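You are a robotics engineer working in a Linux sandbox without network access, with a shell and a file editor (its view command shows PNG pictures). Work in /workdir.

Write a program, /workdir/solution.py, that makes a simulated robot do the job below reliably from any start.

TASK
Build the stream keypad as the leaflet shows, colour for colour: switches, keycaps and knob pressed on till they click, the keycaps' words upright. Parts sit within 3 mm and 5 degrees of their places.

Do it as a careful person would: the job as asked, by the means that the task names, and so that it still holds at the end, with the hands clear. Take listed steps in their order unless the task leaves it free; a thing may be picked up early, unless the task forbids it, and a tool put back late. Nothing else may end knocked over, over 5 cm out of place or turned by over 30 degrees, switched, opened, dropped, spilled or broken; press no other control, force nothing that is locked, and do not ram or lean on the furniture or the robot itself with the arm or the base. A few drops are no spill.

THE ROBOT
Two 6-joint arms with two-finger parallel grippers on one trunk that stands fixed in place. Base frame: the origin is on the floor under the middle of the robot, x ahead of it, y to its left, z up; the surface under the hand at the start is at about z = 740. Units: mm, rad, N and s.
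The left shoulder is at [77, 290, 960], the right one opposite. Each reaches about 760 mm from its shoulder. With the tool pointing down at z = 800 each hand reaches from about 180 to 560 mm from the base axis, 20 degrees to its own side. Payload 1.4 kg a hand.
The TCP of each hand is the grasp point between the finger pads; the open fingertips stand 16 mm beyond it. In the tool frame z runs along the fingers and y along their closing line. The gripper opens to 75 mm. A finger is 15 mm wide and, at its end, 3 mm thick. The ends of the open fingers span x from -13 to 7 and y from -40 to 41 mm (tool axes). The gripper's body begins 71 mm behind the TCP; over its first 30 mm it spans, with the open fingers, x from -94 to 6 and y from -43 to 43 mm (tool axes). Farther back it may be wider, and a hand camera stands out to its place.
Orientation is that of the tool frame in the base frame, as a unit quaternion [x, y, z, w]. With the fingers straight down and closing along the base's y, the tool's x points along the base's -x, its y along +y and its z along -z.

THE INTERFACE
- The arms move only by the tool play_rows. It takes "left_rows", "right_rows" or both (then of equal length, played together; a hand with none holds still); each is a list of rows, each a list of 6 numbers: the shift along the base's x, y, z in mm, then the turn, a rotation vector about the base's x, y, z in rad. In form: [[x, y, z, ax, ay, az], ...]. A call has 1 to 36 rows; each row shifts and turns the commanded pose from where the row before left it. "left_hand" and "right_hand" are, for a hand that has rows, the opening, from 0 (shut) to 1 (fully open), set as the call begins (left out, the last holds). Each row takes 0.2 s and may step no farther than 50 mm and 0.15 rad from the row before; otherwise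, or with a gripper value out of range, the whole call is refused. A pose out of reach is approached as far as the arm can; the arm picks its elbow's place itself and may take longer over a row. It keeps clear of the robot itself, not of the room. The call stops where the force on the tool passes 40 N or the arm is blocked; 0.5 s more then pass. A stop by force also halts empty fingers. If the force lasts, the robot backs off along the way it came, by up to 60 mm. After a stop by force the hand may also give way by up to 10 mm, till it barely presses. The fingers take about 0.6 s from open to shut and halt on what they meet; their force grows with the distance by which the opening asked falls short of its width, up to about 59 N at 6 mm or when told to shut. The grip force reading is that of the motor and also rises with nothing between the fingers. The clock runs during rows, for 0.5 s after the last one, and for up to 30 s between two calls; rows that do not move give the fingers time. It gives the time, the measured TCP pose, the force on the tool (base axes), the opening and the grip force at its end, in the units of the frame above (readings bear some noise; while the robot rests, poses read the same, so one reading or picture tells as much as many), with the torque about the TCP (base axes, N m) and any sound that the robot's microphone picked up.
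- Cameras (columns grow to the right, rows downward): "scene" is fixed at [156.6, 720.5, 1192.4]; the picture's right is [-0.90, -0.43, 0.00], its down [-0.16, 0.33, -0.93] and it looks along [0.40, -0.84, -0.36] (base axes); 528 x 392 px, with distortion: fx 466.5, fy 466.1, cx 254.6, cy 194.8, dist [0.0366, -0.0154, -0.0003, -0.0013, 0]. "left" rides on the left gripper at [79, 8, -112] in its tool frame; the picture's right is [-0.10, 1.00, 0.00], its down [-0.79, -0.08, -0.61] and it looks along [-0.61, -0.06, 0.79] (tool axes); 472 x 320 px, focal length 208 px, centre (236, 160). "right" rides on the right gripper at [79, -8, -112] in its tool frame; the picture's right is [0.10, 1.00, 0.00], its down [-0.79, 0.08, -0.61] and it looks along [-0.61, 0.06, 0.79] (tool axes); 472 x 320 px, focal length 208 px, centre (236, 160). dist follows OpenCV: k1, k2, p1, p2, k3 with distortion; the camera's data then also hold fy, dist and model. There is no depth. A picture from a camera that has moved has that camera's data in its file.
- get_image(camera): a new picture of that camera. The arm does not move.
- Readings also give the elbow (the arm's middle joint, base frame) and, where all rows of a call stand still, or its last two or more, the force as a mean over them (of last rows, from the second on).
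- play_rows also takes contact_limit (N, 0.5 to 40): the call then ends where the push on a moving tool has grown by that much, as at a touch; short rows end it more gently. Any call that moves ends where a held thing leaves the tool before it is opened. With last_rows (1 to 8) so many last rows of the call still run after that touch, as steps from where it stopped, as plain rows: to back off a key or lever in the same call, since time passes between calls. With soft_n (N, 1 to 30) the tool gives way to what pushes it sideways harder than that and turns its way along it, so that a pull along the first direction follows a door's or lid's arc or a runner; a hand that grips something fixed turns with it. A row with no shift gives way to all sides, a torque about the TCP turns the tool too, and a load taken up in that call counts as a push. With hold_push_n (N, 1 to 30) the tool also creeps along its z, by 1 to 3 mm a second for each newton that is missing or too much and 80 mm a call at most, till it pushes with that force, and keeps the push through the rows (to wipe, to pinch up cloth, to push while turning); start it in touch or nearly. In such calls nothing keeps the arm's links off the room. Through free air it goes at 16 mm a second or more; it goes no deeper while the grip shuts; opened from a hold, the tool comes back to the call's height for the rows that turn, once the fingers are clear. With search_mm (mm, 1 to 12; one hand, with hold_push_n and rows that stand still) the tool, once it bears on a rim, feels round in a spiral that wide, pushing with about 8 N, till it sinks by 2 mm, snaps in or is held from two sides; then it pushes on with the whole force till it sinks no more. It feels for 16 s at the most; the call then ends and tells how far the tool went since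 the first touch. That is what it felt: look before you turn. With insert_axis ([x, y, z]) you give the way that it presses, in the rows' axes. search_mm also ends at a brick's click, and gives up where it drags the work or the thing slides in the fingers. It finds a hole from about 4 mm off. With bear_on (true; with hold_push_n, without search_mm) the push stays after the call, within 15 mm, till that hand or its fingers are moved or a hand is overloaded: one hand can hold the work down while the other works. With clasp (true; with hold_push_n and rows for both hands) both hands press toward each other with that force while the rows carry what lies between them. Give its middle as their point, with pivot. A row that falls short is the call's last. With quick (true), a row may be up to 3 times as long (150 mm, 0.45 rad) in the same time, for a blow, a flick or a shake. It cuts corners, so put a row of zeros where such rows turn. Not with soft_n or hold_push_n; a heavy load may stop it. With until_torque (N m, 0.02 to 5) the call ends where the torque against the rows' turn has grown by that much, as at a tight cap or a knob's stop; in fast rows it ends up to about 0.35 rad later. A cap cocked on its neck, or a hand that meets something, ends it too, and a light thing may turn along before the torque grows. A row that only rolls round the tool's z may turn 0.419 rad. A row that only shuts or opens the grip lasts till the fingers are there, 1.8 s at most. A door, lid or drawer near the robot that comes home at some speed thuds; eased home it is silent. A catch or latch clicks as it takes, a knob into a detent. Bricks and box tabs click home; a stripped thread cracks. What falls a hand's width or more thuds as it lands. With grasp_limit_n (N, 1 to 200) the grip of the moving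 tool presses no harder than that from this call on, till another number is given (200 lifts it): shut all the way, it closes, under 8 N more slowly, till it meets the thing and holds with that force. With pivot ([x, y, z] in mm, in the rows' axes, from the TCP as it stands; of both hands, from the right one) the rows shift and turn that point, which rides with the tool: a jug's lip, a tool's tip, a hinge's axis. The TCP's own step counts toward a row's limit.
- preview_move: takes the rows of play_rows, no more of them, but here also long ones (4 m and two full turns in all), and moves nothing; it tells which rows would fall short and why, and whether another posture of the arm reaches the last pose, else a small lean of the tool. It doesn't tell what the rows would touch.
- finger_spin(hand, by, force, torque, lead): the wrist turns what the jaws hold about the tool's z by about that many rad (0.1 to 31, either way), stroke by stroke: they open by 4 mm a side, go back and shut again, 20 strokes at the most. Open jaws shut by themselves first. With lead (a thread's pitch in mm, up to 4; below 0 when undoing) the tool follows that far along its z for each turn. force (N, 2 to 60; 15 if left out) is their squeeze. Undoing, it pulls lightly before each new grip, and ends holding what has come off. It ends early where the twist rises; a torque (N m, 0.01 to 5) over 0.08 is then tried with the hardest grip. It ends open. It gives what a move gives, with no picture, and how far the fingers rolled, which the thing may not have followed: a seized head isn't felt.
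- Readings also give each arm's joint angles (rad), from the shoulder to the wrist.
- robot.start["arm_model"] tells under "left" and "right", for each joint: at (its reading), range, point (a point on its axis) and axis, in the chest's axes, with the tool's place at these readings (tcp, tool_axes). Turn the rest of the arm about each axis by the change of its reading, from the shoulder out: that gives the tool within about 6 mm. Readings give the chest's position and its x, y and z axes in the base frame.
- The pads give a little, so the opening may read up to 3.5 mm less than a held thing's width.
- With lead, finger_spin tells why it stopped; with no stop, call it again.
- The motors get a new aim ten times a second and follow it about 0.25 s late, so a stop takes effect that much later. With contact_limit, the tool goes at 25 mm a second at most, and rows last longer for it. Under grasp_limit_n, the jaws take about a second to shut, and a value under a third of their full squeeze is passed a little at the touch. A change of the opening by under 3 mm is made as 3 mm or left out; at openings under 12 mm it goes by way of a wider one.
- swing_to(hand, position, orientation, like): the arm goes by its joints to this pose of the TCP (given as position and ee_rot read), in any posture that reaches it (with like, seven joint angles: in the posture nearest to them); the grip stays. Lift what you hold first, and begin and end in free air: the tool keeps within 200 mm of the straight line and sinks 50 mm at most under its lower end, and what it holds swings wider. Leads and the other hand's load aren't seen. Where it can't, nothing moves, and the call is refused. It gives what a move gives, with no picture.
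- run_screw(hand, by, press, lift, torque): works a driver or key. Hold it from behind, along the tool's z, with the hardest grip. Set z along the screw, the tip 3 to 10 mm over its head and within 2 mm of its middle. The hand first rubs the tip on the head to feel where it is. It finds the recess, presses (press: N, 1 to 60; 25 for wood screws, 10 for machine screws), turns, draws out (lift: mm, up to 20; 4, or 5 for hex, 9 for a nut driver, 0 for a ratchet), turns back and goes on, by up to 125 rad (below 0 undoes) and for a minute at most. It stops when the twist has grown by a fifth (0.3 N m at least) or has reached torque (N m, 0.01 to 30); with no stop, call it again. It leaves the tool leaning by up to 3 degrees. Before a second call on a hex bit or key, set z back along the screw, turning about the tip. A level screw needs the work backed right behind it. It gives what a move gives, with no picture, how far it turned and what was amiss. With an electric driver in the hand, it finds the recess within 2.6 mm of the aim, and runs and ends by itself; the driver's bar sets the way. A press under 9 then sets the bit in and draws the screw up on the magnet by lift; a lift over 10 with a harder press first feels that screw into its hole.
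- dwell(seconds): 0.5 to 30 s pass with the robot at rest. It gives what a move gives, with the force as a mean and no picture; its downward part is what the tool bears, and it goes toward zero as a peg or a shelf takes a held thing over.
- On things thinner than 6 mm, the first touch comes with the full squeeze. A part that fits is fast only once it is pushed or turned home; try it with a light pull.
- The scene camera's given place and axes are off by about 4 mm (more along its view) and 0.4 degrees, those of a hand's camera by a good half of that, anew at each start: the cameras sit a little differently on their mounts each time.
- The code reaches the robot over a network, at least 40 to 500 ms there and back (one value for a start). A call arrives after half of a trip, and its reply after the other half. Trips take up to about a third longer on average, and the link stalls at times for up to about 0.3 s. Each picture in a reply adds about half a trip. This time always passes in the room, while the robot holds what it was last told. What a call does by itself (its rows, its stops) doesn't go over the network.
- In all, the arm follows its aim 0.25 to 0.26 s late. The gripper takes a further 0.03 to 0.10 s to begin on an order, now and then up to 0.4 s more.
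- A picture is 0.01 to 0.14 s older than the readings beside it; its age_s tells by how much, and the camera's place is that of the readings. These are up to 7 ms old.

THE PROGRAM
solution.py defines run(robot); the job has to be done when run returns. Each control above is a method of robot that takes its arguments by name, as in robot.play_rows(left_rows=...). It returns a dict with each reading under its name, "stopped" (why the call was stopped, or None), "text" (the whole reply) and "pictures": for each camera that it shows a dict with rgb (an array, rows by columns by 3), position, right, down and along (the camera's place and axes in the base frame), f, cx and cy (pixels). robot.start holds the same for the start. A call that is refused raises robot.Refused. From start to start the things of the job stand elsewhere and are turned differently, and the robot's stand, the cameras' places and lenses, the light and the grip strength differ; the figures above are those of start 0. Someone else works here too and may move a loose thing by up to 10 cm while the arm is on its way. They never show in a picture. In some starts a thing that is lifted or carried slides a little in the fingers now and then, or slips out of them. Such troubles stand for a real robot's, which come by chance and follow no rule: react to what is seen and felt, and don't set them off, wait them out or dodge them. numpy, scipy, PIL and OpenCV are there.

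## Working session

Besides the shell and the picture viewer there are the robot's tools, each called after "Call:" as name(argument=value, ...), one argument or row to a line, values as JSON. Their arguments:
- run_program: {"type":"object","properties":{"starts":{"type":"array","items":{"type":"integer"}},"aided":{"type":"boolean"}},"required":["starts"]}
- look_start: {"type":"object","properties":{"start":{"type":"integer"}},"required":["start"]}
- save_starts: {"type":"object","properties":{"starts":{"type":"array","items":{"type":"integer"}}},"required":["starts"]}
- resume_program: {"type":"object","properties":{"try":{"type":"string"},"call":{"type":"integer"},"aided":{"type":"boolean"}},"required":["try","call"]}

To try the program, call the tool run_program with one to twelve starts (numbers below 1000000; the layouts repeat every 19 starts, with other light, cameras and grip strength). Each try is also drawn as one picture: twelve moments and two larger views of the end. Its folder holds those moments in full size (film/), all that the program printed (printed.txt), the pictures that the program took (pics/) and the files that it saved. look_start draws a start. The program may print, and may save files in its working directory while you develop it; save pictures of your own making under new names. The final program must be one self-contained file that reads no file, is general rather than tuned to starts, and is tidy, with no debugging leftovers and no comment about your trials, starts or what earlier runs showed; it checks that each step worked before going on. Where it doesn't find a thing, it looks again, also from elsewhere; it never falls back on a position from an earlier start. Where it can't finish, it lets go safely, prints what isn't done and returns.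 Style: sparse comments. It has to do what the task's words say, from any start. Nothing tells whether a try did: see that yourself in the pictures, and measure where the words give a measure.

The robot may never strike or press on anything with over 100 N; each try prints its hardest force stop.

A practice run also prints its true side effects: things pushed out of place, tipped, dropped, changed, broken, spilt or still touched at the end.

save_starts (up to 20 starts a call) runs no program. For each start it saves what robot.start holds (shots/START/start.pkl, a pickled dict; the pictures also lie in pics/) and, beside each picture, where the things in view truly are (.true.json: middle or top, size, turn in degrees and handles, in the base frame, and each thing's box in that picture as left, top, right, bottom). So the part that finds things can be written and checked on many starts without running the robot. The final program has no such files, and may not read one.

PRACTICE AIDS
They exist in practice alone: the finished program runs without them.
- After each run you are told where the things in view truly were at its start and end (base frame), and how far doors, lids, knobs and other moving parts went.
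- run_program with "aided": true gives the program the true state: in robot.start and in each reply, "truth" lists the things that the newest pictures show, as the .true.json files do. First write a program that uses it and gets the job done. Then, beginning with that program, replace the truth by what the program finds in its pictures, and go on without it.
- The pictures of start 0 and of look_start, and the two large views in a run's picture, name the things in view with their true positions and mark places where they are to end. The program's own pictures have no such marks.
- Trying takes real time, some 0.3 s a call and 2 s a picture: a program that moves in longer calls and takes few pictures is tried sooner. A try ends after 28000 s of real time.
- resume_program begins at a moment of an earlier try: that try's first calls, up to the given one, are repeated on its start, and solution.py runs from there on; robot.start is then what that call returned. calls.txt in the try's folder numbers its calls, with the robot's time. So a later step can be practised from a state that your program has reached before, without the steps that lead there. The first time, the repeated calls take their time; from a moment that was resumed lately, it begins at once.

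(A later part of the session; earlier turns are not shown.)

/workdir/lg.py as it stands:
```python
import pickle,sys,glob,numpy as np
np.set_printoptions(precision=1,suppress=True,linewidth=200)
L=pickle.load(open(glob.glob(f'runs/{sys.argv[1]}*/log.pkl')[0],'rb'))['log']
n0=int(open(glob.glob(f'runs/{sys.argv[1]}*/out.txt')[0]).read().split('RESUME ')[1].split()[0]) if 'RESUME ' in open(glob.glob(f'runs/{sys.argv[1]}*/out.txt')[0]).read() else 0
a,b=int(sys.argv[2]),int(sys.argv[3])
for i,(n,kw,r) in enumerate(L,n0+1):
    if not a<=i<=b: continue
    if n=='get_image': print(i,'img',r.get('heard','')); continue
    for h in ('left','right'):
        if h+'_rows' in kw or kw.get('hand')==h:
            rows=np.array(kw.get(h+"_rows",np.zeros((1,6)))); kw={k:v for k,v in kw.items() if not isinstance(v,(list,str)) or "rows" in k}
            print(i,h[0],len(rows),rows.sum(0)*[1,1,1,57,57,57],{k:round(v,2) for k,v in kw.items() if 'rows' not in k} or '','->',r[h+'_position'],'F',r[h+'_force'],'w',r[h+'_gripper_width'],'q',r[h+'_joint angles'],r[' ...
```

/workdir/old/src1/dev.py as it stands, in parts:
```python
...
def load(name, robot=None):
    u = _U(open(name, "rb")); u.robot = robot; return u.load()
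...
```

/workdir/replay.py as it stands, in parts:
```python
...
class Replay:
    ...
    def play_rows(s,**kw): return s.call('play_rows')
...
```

```bash
cd /workdir && python3 - <<'E'
import pickle,glob,numpy as np
np.set_printoptions(precision=2,suppress=True,linewidth=200)
rows=[]
for f in sorted(glob.glob('runs/05[01]_*/log.pkl')+glob.glob('runs/04[789]_*/log.pkl')):
    try: L=pickle.load(open(f,'rb'))['log']
    except Exception as e: continue
    for i,(n,kw,r) in enumerate(L,1):
        for h in ('left','right'):
            if h+'_rows' in kw:
                q=np.delete(r[h+'_joint angles'],2)
                if q[3]>1.15: rows.append((f[5:16],i,h,q,np.array(r[h+'_force']),r[h+'_gripper_width'],(r['stopped'] or '')[:20],np.array(r[h+'_ft_torque'])))
print(len(rows))
rows.sort(key=lambda r:-r[3][3])
for r in rows[:45]: print(*r)
print()
for r in rows:
    if np.linalg.norm(r[7])>0.45 and '53' not in r[0]: print(*r)
E
```

```text
723
051_start55 825 right [0.49 1.29 0.37 1.48 1.55 0.41] [ 0.3 -1.   0.2] 6.5  [-0.09 -0.05 -0.01]
048_start20 637 right [1.   1.22 0.57 1.44 2.14 1.74] [1.  2.6 0.4] 16.5  [0.04 0.04 0.01]
051_start40 266 left [0.36 1.3  0.33 1.43 1.62 0.38] [-3.2  0.7  1.1] 6.2  [ 0.04 -0.04  0.06]
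047_start2/ 783 right [ 1.1   1.19  0.86  1.41  1.95 -0.85] [-1.2 -1.5  0.8] 27.1  [-0.03  0.01 -0.01]
048_start11 654 left [0.43 1.29 0.33 1.4  1.6  0.5 ] [-2.   0.8  0.7] 17.0  [ 0.05 -0.03  0.04]
051_start38 620 right [0.59 1.1  0.3  1.4  1.64 0.3 ] [ 0.6 -1.8  0.3] 74.6  [ 0.07 -0.03  0.03]
051_start55 837 right [0.49 1.26 0.47 1.39 1.54 0.4 ] [-3.6 -2.4  0.9] 6.5  [ 0.02 -0.02  0.01]
047_start2/ 522 left [0.01 1.25 0.53 1.38 1.6  0.85] [ 5.  -0.2 -0.9] 27.3  [-0.03  0.03 -0.04]
048_start22 169 left [0.48 1.18 0.56 1.38 1.59 0.44] [-5.6  3.4 -0.2] 6.8  [ 0.04 -0.04  0.02]
051_start40 354 left [0.47 1.33 0.29 1.38 1.66 0.47] [-1.1  0.5  0.8] 6.4  [-0.04 -0.02 -0.06]
048_start20 326 left [ 0.88  1.1   1.1   1.37  1.85 -0.44] [ 0.7 -0.3  1.3] 14.6  [ 0.1  -0.01  0.04]
051_start55 158 left [0.53 1.17 0.59 1.36 1.58 0.51] [-5.1  3.1 -0.6] 6.8  [-0.01  0.   -0.02]
048_start29 79 left [0.37 0.93 0.66 1.35 1.6  0.2 ] [-7.8  2.4 -2.4] 74.7  [ 0.   -0.04  0.01]
048_start20 331 left [ 0.88  1.11  1.12  1.35  1.85 -0.46] [ 0.5 -0.3 -1.6] 23.5  [-0.06 -0.03 -0.03]
051_start55 827 right [0.49 1.25 0.54 1.35 1.54 0.41] [0.2 1.1 1.2] 6.5  [-0.05  0.02  0.03]
047_start2/ 789 right [ 1.09  1.23  0.9   1.34  1.97 -0.87] [-0.5 -0.2  1.3] 27.1  [-0.03 -0.04 -0.01]
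051_start53 436 right [0.59 1.25 0.45 1.34 1.58 0.6 ] [-4.6 -2.5  1.1] 6.5  [0.03 0.02 0.04]
047_start2/ 794 right [ 1.1   1.2   0.92  1.33  1.97 -0.88] [ 0.5  1.1 -1.7] 16.7  [0.07 0.   0.02]
051_start40 572 left [0.01 1.21 0.6  1.33 1.6  0.84] [ 7.6 -0.8 -1. ] 27.7  [0.05 0.04 0.04]
047_start2/ 787 right [ 1.09  1.22  0.9   1.33  1.97 -0.87] [-0.4  0.6  1.5] 27.1  [-0.06 -0.05 -0.01]
047_start2/ 785 right [ 1.09  1.21  0.92  1.33  1.97 -0.88] [0.5 0.9 0.6] 27.1  [-0.04  0.    0.01]
051_start55 335 right [0.57 1.17 0.31 1.33 1.62 0.41] [-2.1 -1.1  0.8] 74.8  [ 0.03 -0.04  0.03]
051_start53 419 right [0.59 1.22 0.49 1.32 1.59 0.61] [-4.1 -2.8 -0.3] 6.5  [ 0.02 -0.04 -0.04]
051_start55 171 left [0.5  1.19 0.61 1.32 1.57 0.5 ] [-0.5 -0.6 -1.4] 6.8  [-0.05 -0.03  0.01]
048_start20 643 right [1.01 1.24 0.66 1.32 2.14 1.74] [ 0.4 -0.1 -1.4] 25.7  [0.05 0.04 0.06]
051_start55 334 right [0.57 1.17 0.31 1.32 1.62 0.41] [-2.4 -1.3  0.4] 74.8  [ 0.03 -0.03  0.  ]
051_start55 831 right [0.49 1.25 0.56 1.32 1.55 0.41] [0.9 1.3 0.7] 6.5  [-0.06  0.01 -0.05]
051_start55 336 right [0.57 1.17 0.36 1.32 1.62 0.42] [ 1.8  1.5 -0.1] 74.8  [-0.01  0.04  0.03]
051_start55 829 right [0.49 1.24 0.59 1.32 1.54 0.41] [-3.1 -0.7  0.7] 6.5  [-0.09 -0.01  0.  ]
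048_start20 198 left [0.35 1.2  0.52 1.32 1.59 0.38] [-6.5  1.5 -0.2] 6.8  [ 0.02 -0.07  0.  ]
048_start20 328 left [ 0.88  1.14  1.11  1.32  1.85 -0.45] [-0.3  0.2  0.5] 14.6  [0.05 0.   0.  ]
051_start40 281 left [0.36 1.24 0.52 1.32 1.61 0.37] [-3.4  1.6 -1.4] 6.2  [-0.02 -0.01 -0.07]
048_start20 638 right [1.   1.23 0.68 1.31 2.15 1.74] [0.7 0.  1. ] 16.5  [-0.03  0.05 -0.02]
051_start42 283 left [0.56 1.07 0.8  1.31 1.53 0.58] [-5.3  3.9 -0.3] 7.0  [ 0.02 -0.01  0.02]
048_start26 355 right [ 1.14  1.11  1.02  1.31  1.97 -0.96] [-1.  -2.6  0.5] 25.4  [ 0.    0.05 -0.04]
048_start26 713 right [ 0.11  1.    0.98  1.31  1.13 -1.92] [-0.4  0.6  1.9] 27.6  [-0.06  0.06 -0.07]
051_start55 833 right [0.49 1.25 0.57 1.31 1.54 0.41] [-0.1  0.8  1.1] 6.5  [-0.04  0.01  0.  ]
048_start22 181 left [0.48 1.16 0.66 1.3  1.58 0.44] [-0.4 -0.1 -1.4] 6.8  [-0.01 -0.06 -0.04]
048_start20 329 left [ 0.87  1.16  1.11  1.3   1.85 -0.46] [-0.2 -0.3  2.2] 14.6  [0.08 0.05 0.01]
051_start55 836 right [0.49 1.25 0.58 1.29 1.54 0.4 ] [2.9 2.1 5.3] 6.5  [-0.02 -0.06  0.01]
051_start55 835 right [0.49 1.26 0.58 1.29 1.54 0.4 ] [-5.1 -1.5 14.7] 6.5  [-0.08 -0.02 -0.02]
048_start11 667 left [0.43 1.24 0.47 1.29 1.61 0.5 ] [-5.8  1.9 -0.4] 22.1  [ 0.04 -0.06  0.03]
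051_start40 371 left [0.46 1.28 0.4  1.29 1.66 0.46] [-5.   2.9  0.3] 6.4  [-0.03 -0.04 -0.02]
051_start53 365 left [0.59 0.9  0.76 1.29 1.61 0.25] [-6.6  4.3 -2. ] 75.0  [-0.04  0.   -0.01]
048_start20 330 left [ 0.87  1.16  1.12  1.29  1.85 -0.46] [ 0.7 -0.7  1.6] 23.5  [ 0.04 -0.03 -0.03]
```

```bash
cd /workdir && cp solution.py solution_051.py && python3 - <<'E'
import pickle
L=pickle.load(open('/workdir/runs/051_start53/log.pkl','rb'))['log']
open('solution.py','w').write('''
def show(t,r):
    print(t, r["left_position"], r["left_joint angles"], r["left_force"], r["stopped"], [l for l in r["text"].split("\\n") if not l.startswith(("left_","right_","chest","time"))])
def run(robot):
    sw=%r
    rows=%r
    sw2=dict(sw); sw2["position"]=[466,8,900]
    show("sw",robot.swing_to(**sw2))
    show("sw",robot.swing_to(**sw))
    r=robot.preview_move(left_rows=rows); print(r["text"])
    for i,row in enumerate(rows[:10]):
        show(i,robot.play_rows(left_rows=[row],left_hand=0.09))
    show("still",robot.play_rows(left_rows=[[0]*6]*4))
    show("back",robot.play_rows(left_rows=[[-4,3,0,0,0,0]]*3))
'''%(L[353][1],L[354][1]['left_rows']))
E
cat solution.py | head -20 | cut -c1-200
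```

```text
def show(t,r):
    print(t, r["left_position"], r["left_joint angles"], r["left_force"], r["stopped"], [l for l in r["text"].split("\n") if not l.startswith(("left_","right_","chest","time"))])
def run(robot):
    sw={'hand': 'left', 'position': [466.70388376885194, 7.842591590052422, 826.9924140742252], 'orientation': [0.02964486443766329, 0.980829046747052, -0.028603284997136786, 0.1904663097692467], 'lik
    rows=[[2.5, -2.6, 29.3, -0.017, -0.019, 0.003], [1.3, 2.4, -28.1, 0.034, 0.086, -0.011], [4.2, -2.5, -1.2, 0.003, 0.036, -0.003], [2.9, -1.6, -1.2, 0.003, 0.037, -0.003], [1.6, -0.6, -1.1, 0.002, 
    sw2=dict(sw); sw2["position"]=[466,8,900]
    show("sw",robot.swing_to(**sw2))
    show("sw",robot.swing_to(**sw))
    r=robot.preview_move(left_rows=rows); print(r["text"])
    for i,row in enumerate(rows[:10]):
        show(i,robot.play_rows(left_rows=[row],left_hand=0.09))
    show("still",robot.play_rows(left_rows=[[0]*6]*4))
    show("back",robot.play_rows(left_rows=[[-4,3,0,0,0,0]]*3))
```

Call:
run_program(
  starts=[53],
  aided=true,
)

```text
start 53: the program ran to its end; ended at 14 s after 15 calls; force stops 1, the hardest at 40 N; side effects: none; picture: runs/052_start53/film.png
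truly, at the start (base frame, mm): keypad case middle [577.0, 130.0, 766.0], turned -90.0 degrees; switch plate middle [667.0, 130.0, 759.0], turned -90.0 degrees; keypad switch middle [373.0, 24.0, 748.0], turned 98.0 degrees; stream keycap middle [360.0, 207.0, 745.0], turned -50.0 degrees; keypad switch middle [346.0, 165.0, 748.0], turned 49.0 degrees; stream keycap middle [499.0, -133.0, 754.0], turned 124.0 degrees; keypad switch middle [489.0, 102.0, 757.0], turned -83.0 degrees; stream keycap middle [345.0, 308.0, 745.0], turned -149.0 degrees; keypad switch middle [398.0, -88.0, 748.0], turned 83.0 degrees; stream keycap middle [442.0, -106.0, 754.0], turned -84.0 degrees; keypad switch middle [437.0, 364.0, 757.0], turned -110.0 degrees; stream keycap middle [361.0, 101.0, 745.0], turned -108.0 degrees; keypad switch middle [297.0, 140.0, 748.0], turned -132.0 degrees; stream keycap middle [424.0, 325.0, 754.0], turned -17.0 degrees; volume knob middle [556.0, -103.0, 757.0], turned -150.0 degrees; keypad work board middle [572.0, 130.0, 748.0], turned -90.0 degrees
truly, at the end (base frame, mm): keypad case middle [577.0, 130.0, 766.0], turned -90.0 degrees; switch plate middle [667.0, 130.0, 759.0], turned -90.0 degrees; keypad switch middle [373.0, 24.0, 748.0], turned 98.0 degrees; stream keycap middle [360.0, 207.0, 745.0], turned -50.0 degrees; keypad switch middle [346.0, 165.0, 748.0], turned 49.0 degrees; stream keycap middle [499.0, -133.0, 754.0], turned 124.0 degrees; keypad switch middle [489.0, 102.0, 757.0], turned -83.0 degrees; stream keycap middle [345.0, 308.0, 745.0], turned -149.0 degrees; keypad switch middle [398.0, -88.0, 748.0], turned 83.0 degrees; stream keycap middle [442.0, -106.0, 754.0], turned -84.0 degrees; keypad switch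 middle [437.0, 364.0, 757.0], turned -110.0 degrees; stream keycap middle [361.0, 101.0, 745.0], turned -108.0 degrees; keypad switch middle [297.0, 140.0, 748.0], turned -132.0 degrees; stream keycap middle [424.0, 325.0, 754.0], turned -17.0 degrees; volume knob middle [556.0, -103.0, 757.0], turned -150.0 degrees; keypad work board middle [572.0, 130.0, 748.0], turned -90.0 degrees
8] None []
sw [458.7, 10.8, 831.3] [0.635, 0.801, 0.0, 1.297, 0.721, 1.726, 0.536] [0.1, 0.0, -1.4] None []
every row is in reach
0 [464.8, 6.5, 841.5] [0.635, 0.796, 0.0, 1.269, 0.728, 1.728, 0.536] [-0.5, 1.1, -1.7] None ["left joints allow a turn about the tool's z of: [2.618, -1.396]"]
1 [475.1, 0.9, 839.6] [0.628, 0.86, 0.0, 1.157, 0.785, 1.716, 0.534] [-4.3, 2.9, -0.8] None ["left joints allow a turn about the tool's z of: [2.618, -1.396]"]
2 [478.6, 0.7, 836.4] [0.62, 0.927, 0.0, 1.044, 0.874, 1.7, 0.532] [-5.5, 2.6, -1.1] None ["left joints allow a turn about the tool's z of: [2.618, -1.571]"]
3 [481.3, -1.0, 834.9] [0.613, 0.986, 0.0, 0.934, 0.956, 1.677, 0.529] [-5.6, 4.2, -0.2] None ["left joints allow a turn about the tool's z of: [2.618, -1.571]"]
4 [480.8, -0.6, 831.5] [0.607, 1.047, 0.0, 0.831, 1.04, 1.662, 0.527] [-7.9, 4.8, 0.9] None ["left joints allow a turn about the tool's z of: [2.618, -1.571]"]
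5 [479.7, 0.8, 827.2] [0.597, 1.11, 0.0, 0.726, 1.122, 1.637, 0.524] [-6.8, 5.4, -0.7] None ["left joints allow a turn about the tool's z of: [2.618, -1.571]"]
6 [485.0, -1.8, 833.1] [0.59, 1.166, 0.0, 0.593, 1.199, 1.618, 0.515] [-6.3, 3.2, -0.3] None ["left joints allow a turn about the tool's z of: [2.618, -1.571]"]
7 [489.4, -3.8, 835.4] [0.583, 1.213, 0.0, 0.492, 1.248, 1.599, 0.513] [-5.6, 3.1, -0.1] None ["left joints allow a turn about the tool's z of: [0.175, -1.571]"]
8 [498.1, -9.5, 818.9] [0.578, 1.25, 0.0, 0.487, 1.189, 1.578, 0.506] [-14.9, 9.1, -4.3] None ["left joints allow a turn about the tool's z of: [0.0, -1.571]"]
9 [474.5, 5.4, 781.1] [0.578, 1.283, 0.0, 0.571, 1.199, 1.578, 0.508] [6.2, -3.7, -1.4] stopped in row 1 (left hand): the force on the tool passed its limit at 40 N (the readings are from after the stop); the commanded pose is now the measured one ["left joints allow a turn about the tool's z of: [2.618, -1.571]", 'stops so far: 1, the hardest at 40 N', 'stopped in row 1 (left hand): the force on the tool passed its limit at 40 N (the readings are from after the stop); the commanded pose is now the measured one']
still [479.7, 1.8, 787.2] [0.578, 1.267, 0.0, 0.576, 1.178, 1.578, 0.508] [6.0, -4.4, 0.1] None ["left joints allow a turn about the tool's z of: [2.618, -1.571]", 'stops so far: 1, the hardest at 40 N']
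back [465.4, 11.1, 788.3] [0.579, 1.141, 0.0, 0.822, 1.068, 1.58, 0.51] [6.1, -4.3, -0.2] None ["left joints allow a turn about the tool's z of: [2.618, -1.571]", 'stops so far: 1, the hardest at 40 N']
```

```bash
cd /workdir && cp solution_051.py solution.py && awk '$1>=171 && $1<=245' runs/051_start55/out.txt | cut -c1-200 | head -50; python3 lg.py 051_start55 186 194 | cut -c1-330; python3 - <<'E'
import pickle
L=pickle.load(open('/workdir/runs/051_start55/log.pkl','rb'))['log']
for i in (190,191,240,241,677,678,710,711):
    n,kw,r=L[i-1]; print(i,n,[l for l in r['text'].split('\n') if not l.startswith(('chest','time')) and ('left_rows' in kw)==l.startswith('left') or not l.startswith(('chest','time','left','right'))])
E
```

```text
171 MOUNTED red switch ['snap'] TRUE du 0 dv 0 h 0 yaw -1 tilt 0
171 CKPT redswitch 171 cpu 30
174   seen yellow keycap right [ 307.7 -120.5  740. ] areas [436.] gains [1107.] margin 161 [ 1.6 -0.   0.1 -0. ] | ERR [ 0.2 -0.1  0.5] dyaw 1 tilt 0/0
176   seen yellow keycap right [ 308.1 -120.7  740. ] areas [433. 443.] gains [1100. 1001.] margin 173 [ 3.3 -0.   0.3 -0. ] | ERR [ 0.8 -0.6  0.5] dyaw 1 tilt 0/0
176   noted red [ 494. -258.    0.] 0.55
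178   seen yellow switch right [303.9 -40.1 754.3] areas [-30.] gains [-156.] margin 86  | ERR [ 96.1 -28.5  -0.5] dyaw -6 tilt 144/0
180   seen yellow switch right [311.5 -45.9 755.9] areas [-38. -55.] gains [-168. -148.] margin 104  | ERR [102.4 -34.3   0.3] dyaw -28 tilt 155/0
180   lost yellow [303.9 -40.1 754.3]
180   noted yellow [212.  -9.   0.] 0.94
180   search yellow [305. -39.   0.]
184   seen yellow keycap right [212.5  -7.3 751. ] areas [314.] gains [329.] margin 8 [0. 0. 0. 0.] | ERR [-94.5 113.2   0.5] dyaw -116 tilt 180/0
187   seen yellow switch left [214.3 -12.6 740. ] areas [271. 253.] gains [784. 666.] margin 13  | ERR [ 2.7 -3.4  0.4] dyaw -1 tilt 0/0
189   seen yellow switch left [213.3 -12.2 740. ] areas [274. 254. 278.] gains [790. 669. 795.] margin 15  | ERR [ 1.7 -2.9  0.4] dyaw -0 tilt 0/0
191 TROUBLE the left arm does not get to [203. -15. 838.] ['    arm.go(path + [end], opening=opening)', '    raise Trouble("the %s arm does not get to %s" % (self.name, np.round(p)))']
197   seen yellow switch left [213.7 -13.1 740. ] areas [238.] gains [604.] margin 26  | ERR [ 2.2 -3.8  0.4] dyaw 0 tilt 0/0
200   seen yellow switch right [212.5  -7.1 740. ] areas [234. 265.] gains [594. 807.] margin 13  | ERR [1.  2.1 0.4] dyaw -1 tilt 0/0
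202   seen yellow keycap right [211.9  -7.3 751. ] areas [221. 300. 333.] gains [228. 341. 306.] margin 3 [0. 0. 0. 0.] | ERR [-95.2 113.2   0.5] dyaw -115 tilt 180/0
204   refit {'board': (33, 6), 'case': (39, 19)}
204   refitted {'board': (34, 27), 'case': (41, 21)}
204   seen yellow switch right [204.9 -12.5 740. ] areas [ 230.  266.  273. -326.] gains [583. 815. 833. -16.] margin 16  | ERR [-6.7 -3.3  0.4] dyaw -0 tilt 0/0
204   lost yellow [211.9  -7.3 751. ]
204   lost blue [320. -75. 740.]
204   search yellow [281.  -6.   0.]
206   noted blue [332. -69.   0.] 0.68
206   search yellow [ 281. -114.    0.]
208   search yellow [335. 129.   0.]
211   search yellow [497. -30.   0.]
214   search yellow [ 281. -381.    0.]
216   search yellow [374. 408.   0.]
219   noted blue [452. 129.   0.] 0.46
219   search yellow [ 563. -435.    0.]
222   search yellow [629. 204.   0.]
226   search yellow [620. 477.   0.]
228   search yellow [281. 477.   0.]
230   search yellow [ 374. -480.    0.]
233   search yellow [359.  -3.   0.]
235   search yellow [ 641. -318.    0.]
237   search yellow [599. -72.   0.]
239   search yellow [ 170. -156.    0.]
241 TROUBLE the right arm does not get to [ 167. -151.  855.] ['    arm.go(path + [end], opening=opening)', '    raise Trouble("the %s arm does not get to %s" % (self.name, np.round(p)))']
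244   search yellow [281.  -6.   0.]
186 l 17 [ -15.2 -407.3 -168.7    0.5   -6.3  -43.1] {'left_hand': 0.8} -> [234.6, -30.9, 780.5] F [-0.4, 0.5, 1.7] w 59.8 q [1.065, 0.663, 0.0, 1.752, 0.614, 1.59, 0.258]  
187 img 
188 l 10 [ 8.  -6.8 -1.7  6.4  8.4 -0.6] {'left_hand': 0.8} -> [245.6, -39.9, 780.9] F [0.8, -1.4, 0.4] w 59.8 q [1.03, 0.846, 0.0, 1.445, 0.901, 1.536, 0.236]  
189 img 
190 l 17 [-46.4  29.1  57.1 -27.9  -1.3 -78.1] {'left_hand': 0.8} -> [202.0, -5.8, 852.7] F [1.4, -2.7, -0.4] w 59.8 q [1.087, 0.333, 0.0, 1.939, 0.752, 1.255, -1.002]  
191 l 13 [ 4.7  1.9  0.2 -0.1 -0.1  0.8]  -> [207.2, -9.4, 864.8] F [-1.1, 0.3, 1.4] w 59.8 q [1.079, 0.298, 0.0, 1.936, 0.754, 1.253, -1.019]  
192 l 4 [0. 0. 0. 0. 0. 0.] {'left_hand': 0.88} -> [207.7, -9.9, 864.6] F [-0.7, -0.4, 1.2] w 65.6 q [1.077, 0.298, 0.0, 1.936, 0.75, 1.25, -1.025]  
193 l 8 [ 3.  -6.9 52.9 -1.  -1.1  1.8]  -> [207.7, -11.0, 899.2] F [-0.2, -0.4, -2.1] w 65.6 q [1.077, 0.264, 0.0, 1.834, 0.894, 1.25, -1.007]  
194 l 1 [0. 0. 0. 0. 0. 0.]  -> [207.7, -11.2, 899.2] F [-0.4, -0.3, -0.5] w 65.6 q [1.079, 0.264, 0.0, 1.833, 0.895, 1.251, -1.007]  
190 play_rows ['left_position: [202.0, -5.8, 852.7]', 'left_ee_rot: [0.857, 0.487, -0.159, 0.051]', 'left_force: [1.4, -2.7, -0.4]', 'left_ft_torque: [0.05, -0.01, 0.06]', 'left_gripper_width: 59.8', 'left_gripper_force: 0.1', 'left_joint angles: [1.087, 0.333, 0.0, 1.939, 0.752, 1.255, -1.002]', 'left_elbow: [109.2, 205.9, 1209.9]', "left hand out of reach, approached as far as the arm can: row 13 (row 13: the arm would meet the robot's body; short by 4.0 mm and 0.07 rad)", "left joints allow a turn about the tool's z of: [0.873, 0.0]"]
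191 play_rows ['left_position: [207.2, -9.4, 864.8]', 'left_ee_rot: [0.86, 0.48, -0.16, 0.071]', 'left_force: [-1.1, 0.3, 1.4]', 'left_ft_torque: [0.06, -0.05, 0.02]', 'left_gripper_width: 59.8', 'left_gripper_force: 0.0', 'left_joint angles: [1.079, 0.298, 0.0, 1.936, 0.754, 1.253, -1.019]', 'left_elbow: [106.0, 214.0, 1212.0]', "left joints allow a turn about the tool's z of: [0.873, -3.316]"]
240 play_rows ['right_position: [191.6, -126.5, 864.2]', 'right_ee_rot: [-0.242, 0.97, 0.014, 0.011]', 'right_force: [2.6, 1.6, 0.0]', 'right_ft_torque: [-0.05, 0.01, 0.06]', 'right_gripper_width: 74.8', 'right_gripper_force: 0.2', 'right_joint angles: [0.845, 0.028, 0.0, 2.272, 0.81, 1.562, 0.356]', 'right_elbow: [78.0, -280.1, 1224.1]', "right hand out of reach, approached as far as the arm can: row 14 (row 14: the arm would meet the robot's body; short by 35.0 mm and 0.035 rad)", "right joints allow a turn about the tool's z of: [0.873, 0.0]"]
241 play_rows ['right_position: [188.7, -130.5, 879.6]', 'right_ee_rot: [-0.249, 0.968, 0.015, 0.011]', 'right_force: [-0.7, 0.9, 2.0]', 'right_ft_torque: [-0.06, 0.01, -0.02]', 'right_gripper_width: 74.8', 'right_gripper_force: 0.1', 'right_joint angles: [0.845, -0.019, 0.0, 2.251, 0.874, 1.56, 0.342]', 'right_elbow: [70.0, -288.8, 1223.9]', "right hand out of reach, approached as far as the arm can: row 10 (row 10: the arm would meet the robot's body; short by 6.0 mm and 0.0 rad)", "right joints allow a turn about the tool's z of: [0.873, 0.0]"]
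677 play_rows ['right_position: [200.6, 1.0, 854.3]', 'right_ee_rot: [0.782, -0.595, -0.143, -0.112]', 'right_force: [0.6, -0.7, -2.3]', 'right_ft_torque: [0.03, -0.01, -0.04]', 'right_gripper_width: 59.8', 'right_gripper_force: 0.0', 'right_joint angles: [1.1, 0.216, 0.0, 2.098, 0.55, 1.33, -0.709]', 'right_elbow: [94.9, -232.1, 1217.9]', "right hand out of reach, approached as far as the arm can: row 25 (row 25: the arm would meet the robot's body; short by 37.0 mm and 0.035 rad)", "right joints allow a turn about the tool's z of: [2.967, 0.0]"]
678 play_rows ['right_position: [206.7, 6.2, 870.8]', 'right_ee_rot: [0.782, -0.592, -0.145, -0.129]', 'right_force: [-0.9, -0.6, 1.0]', 'right_ft_torque: [-0.08, -0.05, -0.03]', 'right_gripper_width: 59.8', 'right_gripper_force: 0.2', 'right_joint angles: [1.091, 0.185, 0.0, 2.068, 0.578, 1.332, -0.716]', 'right_elbow: [92.0, -239.0, 1219.9]', "right joints allow a turn about the tool's z of: [2.967, -1.222]"]
710 play_rows ['left_position: [326.6, 427.9, 874.0]', 'left_ee_rot: [-0.158, 0.987, -0.022, -0.017]', 'left_force: [-1.6, -1.5, 0.6]', 'left_mean force: [-1.49, -1.08, 0.18]', 'left_ft_torque: [0.03, 0.02, 0.0]', 'left_gripper_width: 74.8', 'left_gripper_force: 0.0', 'left_joint angles: [-0.447, 0.372, 0.0, 1.82, 0.995, 1.539, -0.129]', 'left_elbow: [165.0, 350.0, 1206.1]', "left joints allow a turn about the tool's z of: [1.92, -2.269]"]
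711 play_rows ['left_position: [326.2, 427.6, 874.9]', 'left_ee_rot: [-0.168, 0.985, -0.023, -0.015]', 'left_force: [0.9, -1.2, 1.2]', 'left_ft_torque: [0.03, 0.03, 0.04]', 'left_gripper_width: 74.8', 'left_gripper_force: 0.1', 'left_joint angles: [-0.45, 0.367, 0.0, 1.824, 0.993, 1.536, -0.112]', 'left_elbow: [163.0, 350.0, 1207.0]', "left joints allow a turn about the tool's z of: [1.92, -2.269]"]
```

```bash
cd /workdir && python3 - <<'E'
import pickle,glob,re
for f in sorted(glob.glob('runs/051_*/log.pkl')+glob.glob('runs/048_*/log.pkl')):
    L=pickle.load(open(f,'rb'))['log']
    for i,(n,kw,r) in enumerate(L,1):
        t=[l for l in r['text'].split('\n') if 'out of reach' in l]
        if t:
            h=t[0].split()[0]
            print(f[5:16],i,r[h+'_position'],r[h+'_joint angles'],t[0].split('can:')[1][:150])
print([k for k in L[30][2]])
L=pickle.load(open('runs/051_start55/log.pkl','rb'))['log']; print({k:v for k,v in L[189][2].items() if k!='text'})
E
```

```text
048_start11 313 [516.9, 34.6, 799.2] [0.661, 1.068, 0.0, 0.956, 0.684, 1.82, 0.602]  row 1 (row 1: the arm can't take that pose from this posture; short by 0.0 mm and 0.052 rad)
048_start22 166 [471.5, 64.3, 795.1] [0.588, 0.661, 0.0, 1.773, 0.18, 1.881, 0.469]  row 1 (row 1: the arm can't take that pose from this posture; short by 0.0 mm and 0.052 rad)
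048_start24 220 [572.2, -55.7, 777.6] [0.461, 1.075, 0.0, 1.037, 0.555, 1.731, 0.412]  row 1 (row 1: the arm can't take that pose from this posture; short by 0.0 mm and 0.052 rad)
051_start38 139 [519.0, 5.5, 791.8] [0.614, 1.023, 0.0, 1.07, 0.634, 1.806, 0.579]  row 1 (row 1: the arm can't take that pose from this posture; short by 0.0 mm and 0.07 rad)
051_start53 136 [470.0, 41.5, 801.1] [0.625, 0.649, 0.0, 1.796, 0.105, 1.874, 0.48]  row 1 (row 1: the arm can't take that pose from this posture; short by 0.0 mm and 0.07 rad)
051_start54 584 [426.4, -90.2, 797.9] [0.501, 0.531, 0.0, 1.946, 0.199, 1.449, -0.276]  row 1 (row 1: the arm can't take that pose from this posture; short by 0.0 mm and 0.052 rad)
051_start55 190 [202.0, -5.8, 852.7] [1.087, 0.333, 0.0, 1.939, 0.752, 1.255, -1.002]  row 13 (row 13: the arm would meet the robot's body; short by 4.0 mm and 0.07 rad)
051_start55 240 [191.6, -126.5, 864.2] [0.845, 0.028, 0.0, 2.272, 0.81, 1.562, 0.356]  row 14 (row 14: the arm would meet the robot's body; short by 35.0 mm and 0.035 rad)
051_start55 241 [188.7, -130.5, 879.6] [0.845, -0.019, 0.0, 2.251, 0.874, 1.56, 0.342]  row 10 (row 10: the arm would meet the robot's body; short by 6.0 mm and 0.0 rad)
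051_start55 304 [203.2, -3.6, 851.3] [1.08, 0.337, 0.0, 1.939, 0.756, 1.258, -0.984]  row 13 (row 13: the arm would meet the robot's body; short by 6.0 mm and 0.122 rad)
051_start55 317 [204.3, 7.6, 845.4] [1.098, 0.297, 0.0, 2.028, 0.571, 1.367, -0.546]  row 10 (row 10: the arm would meet the robot's body; short by 2.0 mm and 0.07 rad)
051_start55 334 [512.9, 2.5, 905.5] [0.572, 1.169, 0.0, 0.307, 1.321, 1.625, 0.412]  row 2 (row 2: the arm can't take that pose from this posture; short by 26.0 mm and 0.035 rad)
051_start55 336 [506.2, -1.4, 892.1] [0.572, 1.166, 0.0, 0.361, 1.318, 1.625, 0.419]  row 1 (row 1: the arm can't take that pose from this posture; short by 29.0 mm and 0.087 rad)
051_start55 376 [189.3, -177.1, 863.5] [0.668, -0.103, 0.0, 2.403, 0.819, 1.525, 0.194]  row 9 (row 9: the arm would meet the robot's body; short by 9.0 mm and 0.017 rad)
051_start55 377 [187.5, -179.2, 878.0] [0.668, -0.157, 0.0, 2.384, 0.88, 1.525, 0.194]  row 10 (row 10: the arm would meet the robot's body; short by 6.0 mm and 0.0 rad)
051_start55 477 [188.5, -165.6, 864.8] [0.716, -0.065, 0.0, 2.365, 0.834, 1.536, 0.258]  row 9 (row 9: the arm would meet the robot's body; short by 5.0 mm and 0.017 rad)
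051_start55 478 [185.9, -173.9, 877.6] [0.707, -0.113, 0.0, 2.351, 0.902, 1.552, 0.25]  row 10 (row 10: the arm would meet the robot's body; short by 7.0 mm and 0.0 rad)
051_start55 597 [204.2, -4.5, 851.5] [1.082, 0.346, 0.0, 1.927, 0.761, 1.264, -0.958]  row 13 (row 13: the arm would meet the robot's body; short by 7.0 mm and 0.14 rad)
051_start55 672 [204.6, -3.6, 848.7] [1.08, 0.358, 0.0, 1.923, 0.757, 1.274, -0.915]  row 12 (row 12: the arm would meet the robot's body; short by 3.0 mm and 0.035 rad)
051_start55 677 [200.6, 1.0, 854.3] [1.1, 0.216, 0.0, 2.098, 0.55, 1.33, -0.709]  row 25 (row 25: the arm would meet the robot's body; short by 37.0 mm and 0.035 rad)
051_start55 682 [220.3, 10.1, 772.0] [1.072, 0.607, 0.0, 1.894, 0.532, 1.597, 0.267]  row 11 (row 11: the arm would meet the robot's body; short by 4.0 mm and 0.0 rad)
051_start56 83 [424.3, 55.4, 792.2] [0.654, 0.59, 0.0, 1.887, 0.208, 1.881, 0.578]  row 1 (row 1: the arm can't take that pose from this posture; short by 0.0 mm and 0.07 rad)
051_start56 410 [400.0, 125.1, 845.5] [0.325, 0.34, 0.0, 2.03, 0.614, 1.461, 2.04]  row 3 (row 3: joint 6 at its end (1 is at the shoulder); short by 4.0 mm and 0.017 rad)
051_start56 492 [420.7, 90.6, 805.3] [0.642, 0.431, 0.0, 2.208, -0.157, 1.991, 0.51]  row 1 (row 1: the arm can't take that pose from this posture; short by 0.0 mm and 0.07 rad)
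051_start56 641 [428.3, -6.8, 805.7] [0.712, 0.806, 0.0, 1.389, 0.661, 1.784, 0.675]  row 1 (row 1: the arm can't take that pose from this posture; short by 0.0 mm and 0.052 rad)
['stopped', 'text', 'taken']
{'stopped': None, 'time': 511.8, 'left_position': [202.0, -5.8, 852.7], 'left_ee_rot': [0.857, 0.487, -0.159, 0.051], 'left_force': [1.4, -2.7, -0.4], 'left_ft_torque': [0.05, -0.01, 0.06], 'left_gripper_width': 59.8, 'left_gripper_force': 0.1, 'left_joint angles': [1.087, 0.333, 0.0, 1.939, 0.752, 1.255, -1.002], 'left_elbow': [109.2, 205.9, 1209.9], 'left hand out of reach, approached as far as the arm can': "row 13 (row 13: the arm would meet the robot's body; short by 4.0 mm and 0.07 rad)", 'right_position': [265.8, -377.4, 941.1], 'right_ee_rot': [-0.029, 0.999, 0.007, 0.011], 'right_force': [1.5, -1.2, -0.4], 'right_ft_torque': [-0.03, 0.0, -0.01], 'right_gripper_width': 59.8, 'right_gripper_force': 0.1, 'right_joint angles': [-0.304, -0.045, 0.0, 2.023, 1.148, 1.55, -0.363], 'right_elbow': [67.2, -302.0, 1224.0], "left joints allow a turn about the tool's z of": [0.873, 0.0], 'chest position': [0.0, 0.0, 960.1], 'chest axes': [[1.0, 0.0, 0.0], [0.0, 1.0, 0.0], [0.0, 0.0, 1.0]]}
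```

```bash
cd /workdir && python3 lg.py 051_start38 133 146 | cut -c1-250; awk '$1>=130 && $1<=150' runs/051_start38/out.txt | cut -c1-220; python3 lg.py 051_start56 79 88 | cut -c1-250;  awk '$1>=78 && $1<=120' runs/051_start56/out.txt | cut -c1-220
```

```text
133 img 
134 r 14 [ 0.6  0.6  1.1  0.1 -0.2  0.1]  -> [519.0, 4.9, 803.7] F [-1.3, 0.7, 1.1] w 8.6 q [0.614, 0.997, 0.0, 1.073, 0.649, 1.808, 0.581]  
135 img 
136 r 14 [  0.1  -0.6 -10.9  -0.1   0.5   0. ]  -> [519.8, 4.6, 793.1] F [-0.6, 0.8, -0.6] w 8.6 q [0.613, 1.021, 0.0, 1.068, 0.637, 1.808, 0.579]  
137 r 6 [-13.6  -8.3 -19.9  -2.    3.3   0.2]  -> [518.9, 4.6, 790.0] F [1.5, 1.0, 4.4] w 8.6 q [0.613, 1.026, 0.0, 1.07, 0.634, 1.805, 0.578]  
138 img 
139 r 4 [0. 0. 0. 0. 0. 0.] {'right_hand': 0.28} -> [519.0, 5.5, 791.8] F [0.5, 0.2, 0.3] w 20.6 q [0.614, 1.023, 0.0, 1.07, 0.634, 1.806, 0.579]  
140 r 10 [16.4 20.6 87.5  3.6 -6.3 -0.1]  -> [520.2, 8.8, 827.8] F [0.4, -1.3, -2.2] w 20.6 q [0.62, 0.899, 0.0, 1.183, 0.555, 1.81, 0.579]  
141 r 1 [0. 0. 0. 0. 0. 0.]  -> [520.3, 8.2, 826.8] F [0.8, 0.3, -0.3] w 20.6 q [0.618, 0.901, 0.0, 1.183, 0.555, 1.81, 0.579]  
142 r 9 [-24.1  -4.8  45.2  -5.4  12.2  16.3] {'right_hand': 1.0} -> [495.4, 5.6, 883.0] F [-7.2, -4.4, -1.1] w 75.0 q [0.613, 0.986, 0.0, 0.752, 1.066, 1.656, 0.328]  
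143 img 
144 r 15 [  75.8 -258.6  -83.6    1.    -3.8  -12.9] {'right_hand': 0.8} -> [574.2, -254.5, 799.6] F [-0.2, -0.2, 1.0] w 60.0 q [0.084, 0.888, 0.0, 1.285, 0.559, 1.567, 0.042]  
145 img 
146 r 15 [ -9.5 -44.9  -1.6   0.7   1.  -60.8] {'right_hand': 0.8} -> [562.4, -295.8, 794.1] F [-0.7, 0.1, 1.1] w 60.0 q [0.033, 0.92, 0.0, 1.227, 0.757, 1.861, 1.0]  
131   held plate [ 2.5 -0.2 17.2] 0.72 gaps [ 0.6 -0.4 10.8  0.6 -0.1 10.2] [([524.0, -3.0, 783.0], -89.0, 1)]
131   hover 12 [-0.  -0.7 -1.4] [-0.5  0.5 -0.5]
133   held plate [ 2.5 -0.2 17.3] 0.71 gaps [ 0.9 -1.2  9.9  0.9 -1.2 10.4] [([523.0, -3.0, 782.0], -89.0, 0)]
133   hover 12 [-1.1 -0.9 -1.8] [-1.1  0.1  0.5]
135   held plate [ 2.7 -0.2 17.1] 0.73 gaps [-0.5 -0.  12.  -0.5 -0.  11.7] [([524.0, -2.0, 784.0], -89.0, 0)]
135   hover 12 [-0.1  0.5 -0.2] [-1.3  0.7  1.1]
138   held plate [ 2.8 -0.1 16.9] 0.81 gaps [ 0.   0.3 -0.3  0.   0.4 -0.5] [([525.0, -2.0, 771.0], -89.0, 0)]
143   plate 0.85 [-0.3 -0.  -0.5] [ 0.4 -0.1  0.2] {'board': (347, 338), 'case': (78, 68)}
143 plate gaps [ 0.1 -0.5 -0.3  0.1  0.1 -1.6] [([525.0, -2.0, 771.0], -89.0, 0)] [([525.0, -19.0, 766.0], -89.0, 0)]
143 CKPT plate 143 cpu 30
145   seen red switch right [ 522.1 -272.3  749. ] areas [259.] gains [807.] margin 55  | ERR [-0.4  0.3  0.4] dyaw 0 tilt 0/0
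147   seen red switch right [ 521.9 -272.2  749. ] areas [263. 280.] gains [815. 747.] margin 72  | ERR [-0.1  0.8  0.4] dyaw -0 tilt 0/0
147   lost red [ 521. -315.  740.]
147 plan red switch cost 1.5 right direct opening 25.3 hold [ 7.2  0.  21.5] tool z [ 0.5 -0.  -0.8] yaw -2
149   track [-0.5 -0.5  0. ] 0.5 area 123 gain 693  [(286, 257), (23, 9)] | ERR [-0.6  0.3  0.4] dyaw 0 tilt 0/0
149     sighted [ 0.4  0.2 -0. ]
79 img 
80 l 13 [  0.1   0.4 -11.    0.   -0.2  -0.1]  -> [424.8, 56.1, 792.1] F [1.1, 0.0, -0.4] w 8.8 q [0.654, 0.592, 0.0, 1.883, 0.213, 1.883, 0.579]  
81 l 6 [-13.6   8.1 -14.1   1.8   3.2  -0.2]  -> [424.1, 56.2, 790.7] F [-0.5, -0.4, 5.2] w 8.8 q [0.653, 0.592, 0.0, 1.888, 0.208, 1.88, 0.578]  
82 img 
83 l 4 [0. 0. 0. 0. 0. 0.] {'left_hand': 0.28} -> [424.3, 55.4, 792.2] F [0.0, 0.5, -0.2] w 20.7 q [0.654, 0.59, 0.0, 1.887, 0.208, 1.881, 0.578]  
84 l 10 [ 18.5 -16.3  68.7  -3.2  -5.5   0.5]  -> [425.4, 54.7, 825.4] F [0.4, 0.7, -2.4] w 20.7 q [0.658, 0.483, 0.0, 1.93, 0.201, 1.89, 0.578]  
85 l 1 [0. 0. 0. 0. 0. 0.]  -> [425.3, 55.1, 824.6] F [-0.3, -1.1, -0.4] w 20.7 q [0.658, 0.485, 0.0, 1.93, 0.199, 1.888, 0.578]  
86 l 12 [  3.5  -3.4  46.4   7.8  28.  -15.6] {'left_hand': 1.0} -> [429.2, 48.6, 878.3] F [-3.3, 1.9, 0.0] w 75.0 q [0.588, 0.796, 0.0, 1.105, 1.122, 1.623, 0.3]  
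87 img 
88 l 13 [-137.9 -140.3  -92.2   -8.2  -14.6  -41.4] {'left_hand': 0.8} -> [291.8, -90.8, 785.9] F [-0.6, 0.1, 0.4] w 60.1 q [1.045, 0.7, 0.0, 1.688, 0.356, 1.604, 0.031]  
79   held plate [ 3.1  0.1 16.5] 0.82 gaps [ 0.2 -0.6 12.   0.2 -0.4 11.8] [([428.0, 62.0, 784.0], -92.0, 1)]
79   hover 12 [-0.4 -0.2 -0. ] [0.9 0.2 0.3]
82   held plate [ 3.1  0.1 16.2] 0.82 gaps [-0.3  0.9  0.  -0.3  0.3  0.9] [([429.0, 62.0, 772.0], -92.0, 0)]
87   plate 0.83 [-0.3 -0.2 -0.8] [ 0.  -2.   0.6] {'board': (307, 301), 'case': (79, 58)}
87 plate gaps [-0.4 -0.4 -0.7 -0.4  0.3  0. ] [([429.0, 62.0, 771.0], -92.0, 0)] [([429.0, 45.0, 766.0], -92.0, 0)]
87 CKPT plate 87 cpu 19
89   seen red switch left [270.6 -36.9 740. ] areas [258.] gains [735.] margin 68  | ERR [0.1 0.1 0.4] dyaw 0 tilt 0/0
92   seen red switch right [271.  -36.7 740. ] areas [257. 258.] gains [738. 876.] margin 96  | ERR [1.3 0.2 0.4] dyaw 0 tilt 0/0
92 plan red switch cost 0.1 left direct opening 25.3 hold [ 3.9 -0.  22.3] tool z [-0.2 -0.2 -1. ] yaw -125
95   track [-1.   0.1  0. ] 0.1 area 195 gain 644  [(43, 41), (9, 0)] | ERR [0.8 0.1 0.4] dyaw 0 tilt 0/0
95     sighted [ 0.3  0.1 -0. ]
97   track [-0.1 -0.1  0. ] 1.5 area 187 gain 623  [(33, 30), (8, 0)] | ERR [1.  0.2 0.3] dyaw 2 tilt 0/0
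97     sighted [0.1 0.  0. ]
97   hover 24 [ 2.2 -3.3  3.6] [0.2 0.  0.9]
99   track [-0.3 -0.1  0. ] -0.7 area 183 gain 558  [(31, 30), (8, 0)] | ERR [0.8 0.1 0.4] dyaw 1 tilt 0/0
99     sighted [ 0.2  0.1 -0. ]
99   hover 18 [ 0.9 -1.4  1.6] [ 0.3 -0.3  2.1]
101   track [0.2 0.2 0. ] 0.5 area 174 gain 573  [(29, 27), (7, 6)] | ERR [1.2 0.4 0.3] dyaw 2 tilt 0/0
101     sighted [-0.1 -0.1  0. ]
101   hover 18 [ 0.8 -0.2 -0.2] [-0.5  0.3  1.8]
102   at part [ 0.2 -0.9  0.7] [-0.4  0.3  1.3]
103   gripped 14.1 [ 0.1 -0.8  3.8]
104   track [0.1 0.1 0. ] -0.2 area 118 gain 526  [(29, 28), (7, 7)] | ERR [1.3 0.4 0.4] dyaw 1 tilt 0/0
104     sighted [-0. -0. -0.]
104   hold [ 3.9  0.1 21.8] planned [ 3.9 -0.  22.3] turn [ 0.1 -0.1  0.2] {'board': (29, 28), 'case': (7, 7)}
104   lost red [270.5 -36.4 740. ]
109   hover 12 [ 0.5 -0.7  0.3] [-0.6 -0.4  1. ]
111   hover 6 [-0.1 -0.3  0.1] [0.  0.1 0.6]
112 STOP left stopped in row 4 (left hand): the held thing left the tool; the commanded pose is now the measured one [-1.1  1.3 -1.3]
112 TROUBLE something slipped out of the left hand ['    return all(self.answer(self.robot.play_rows(**{self.name + "_rows": rows[i:i + 36]}, **options))', '    raise Trouble("something slipped out of the %s hand" % self
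117   seen red keycap left [323.3  19.7 740. ] areas [314.] gains [840.] margin 173 [ 1.8 -0.   0.3  0. ] | ERR [ 0.2 -0.4  0.5] dyaw -0 tilt 0/0
119   seen red keycap left [324.1  20.  740. ] areas [327. 314.] gains [876. 907.] margin 184 [ 3.3 -0.   0.5  0. ] | ERR [ 1.1 -0.1  0.5] dyaw -1 tilt 0/0
119   noted red [437. 123.   0.] 0.82
119   noted red [488. 147.   0.] 0.77
119   search red [419. 123.   0.]
```

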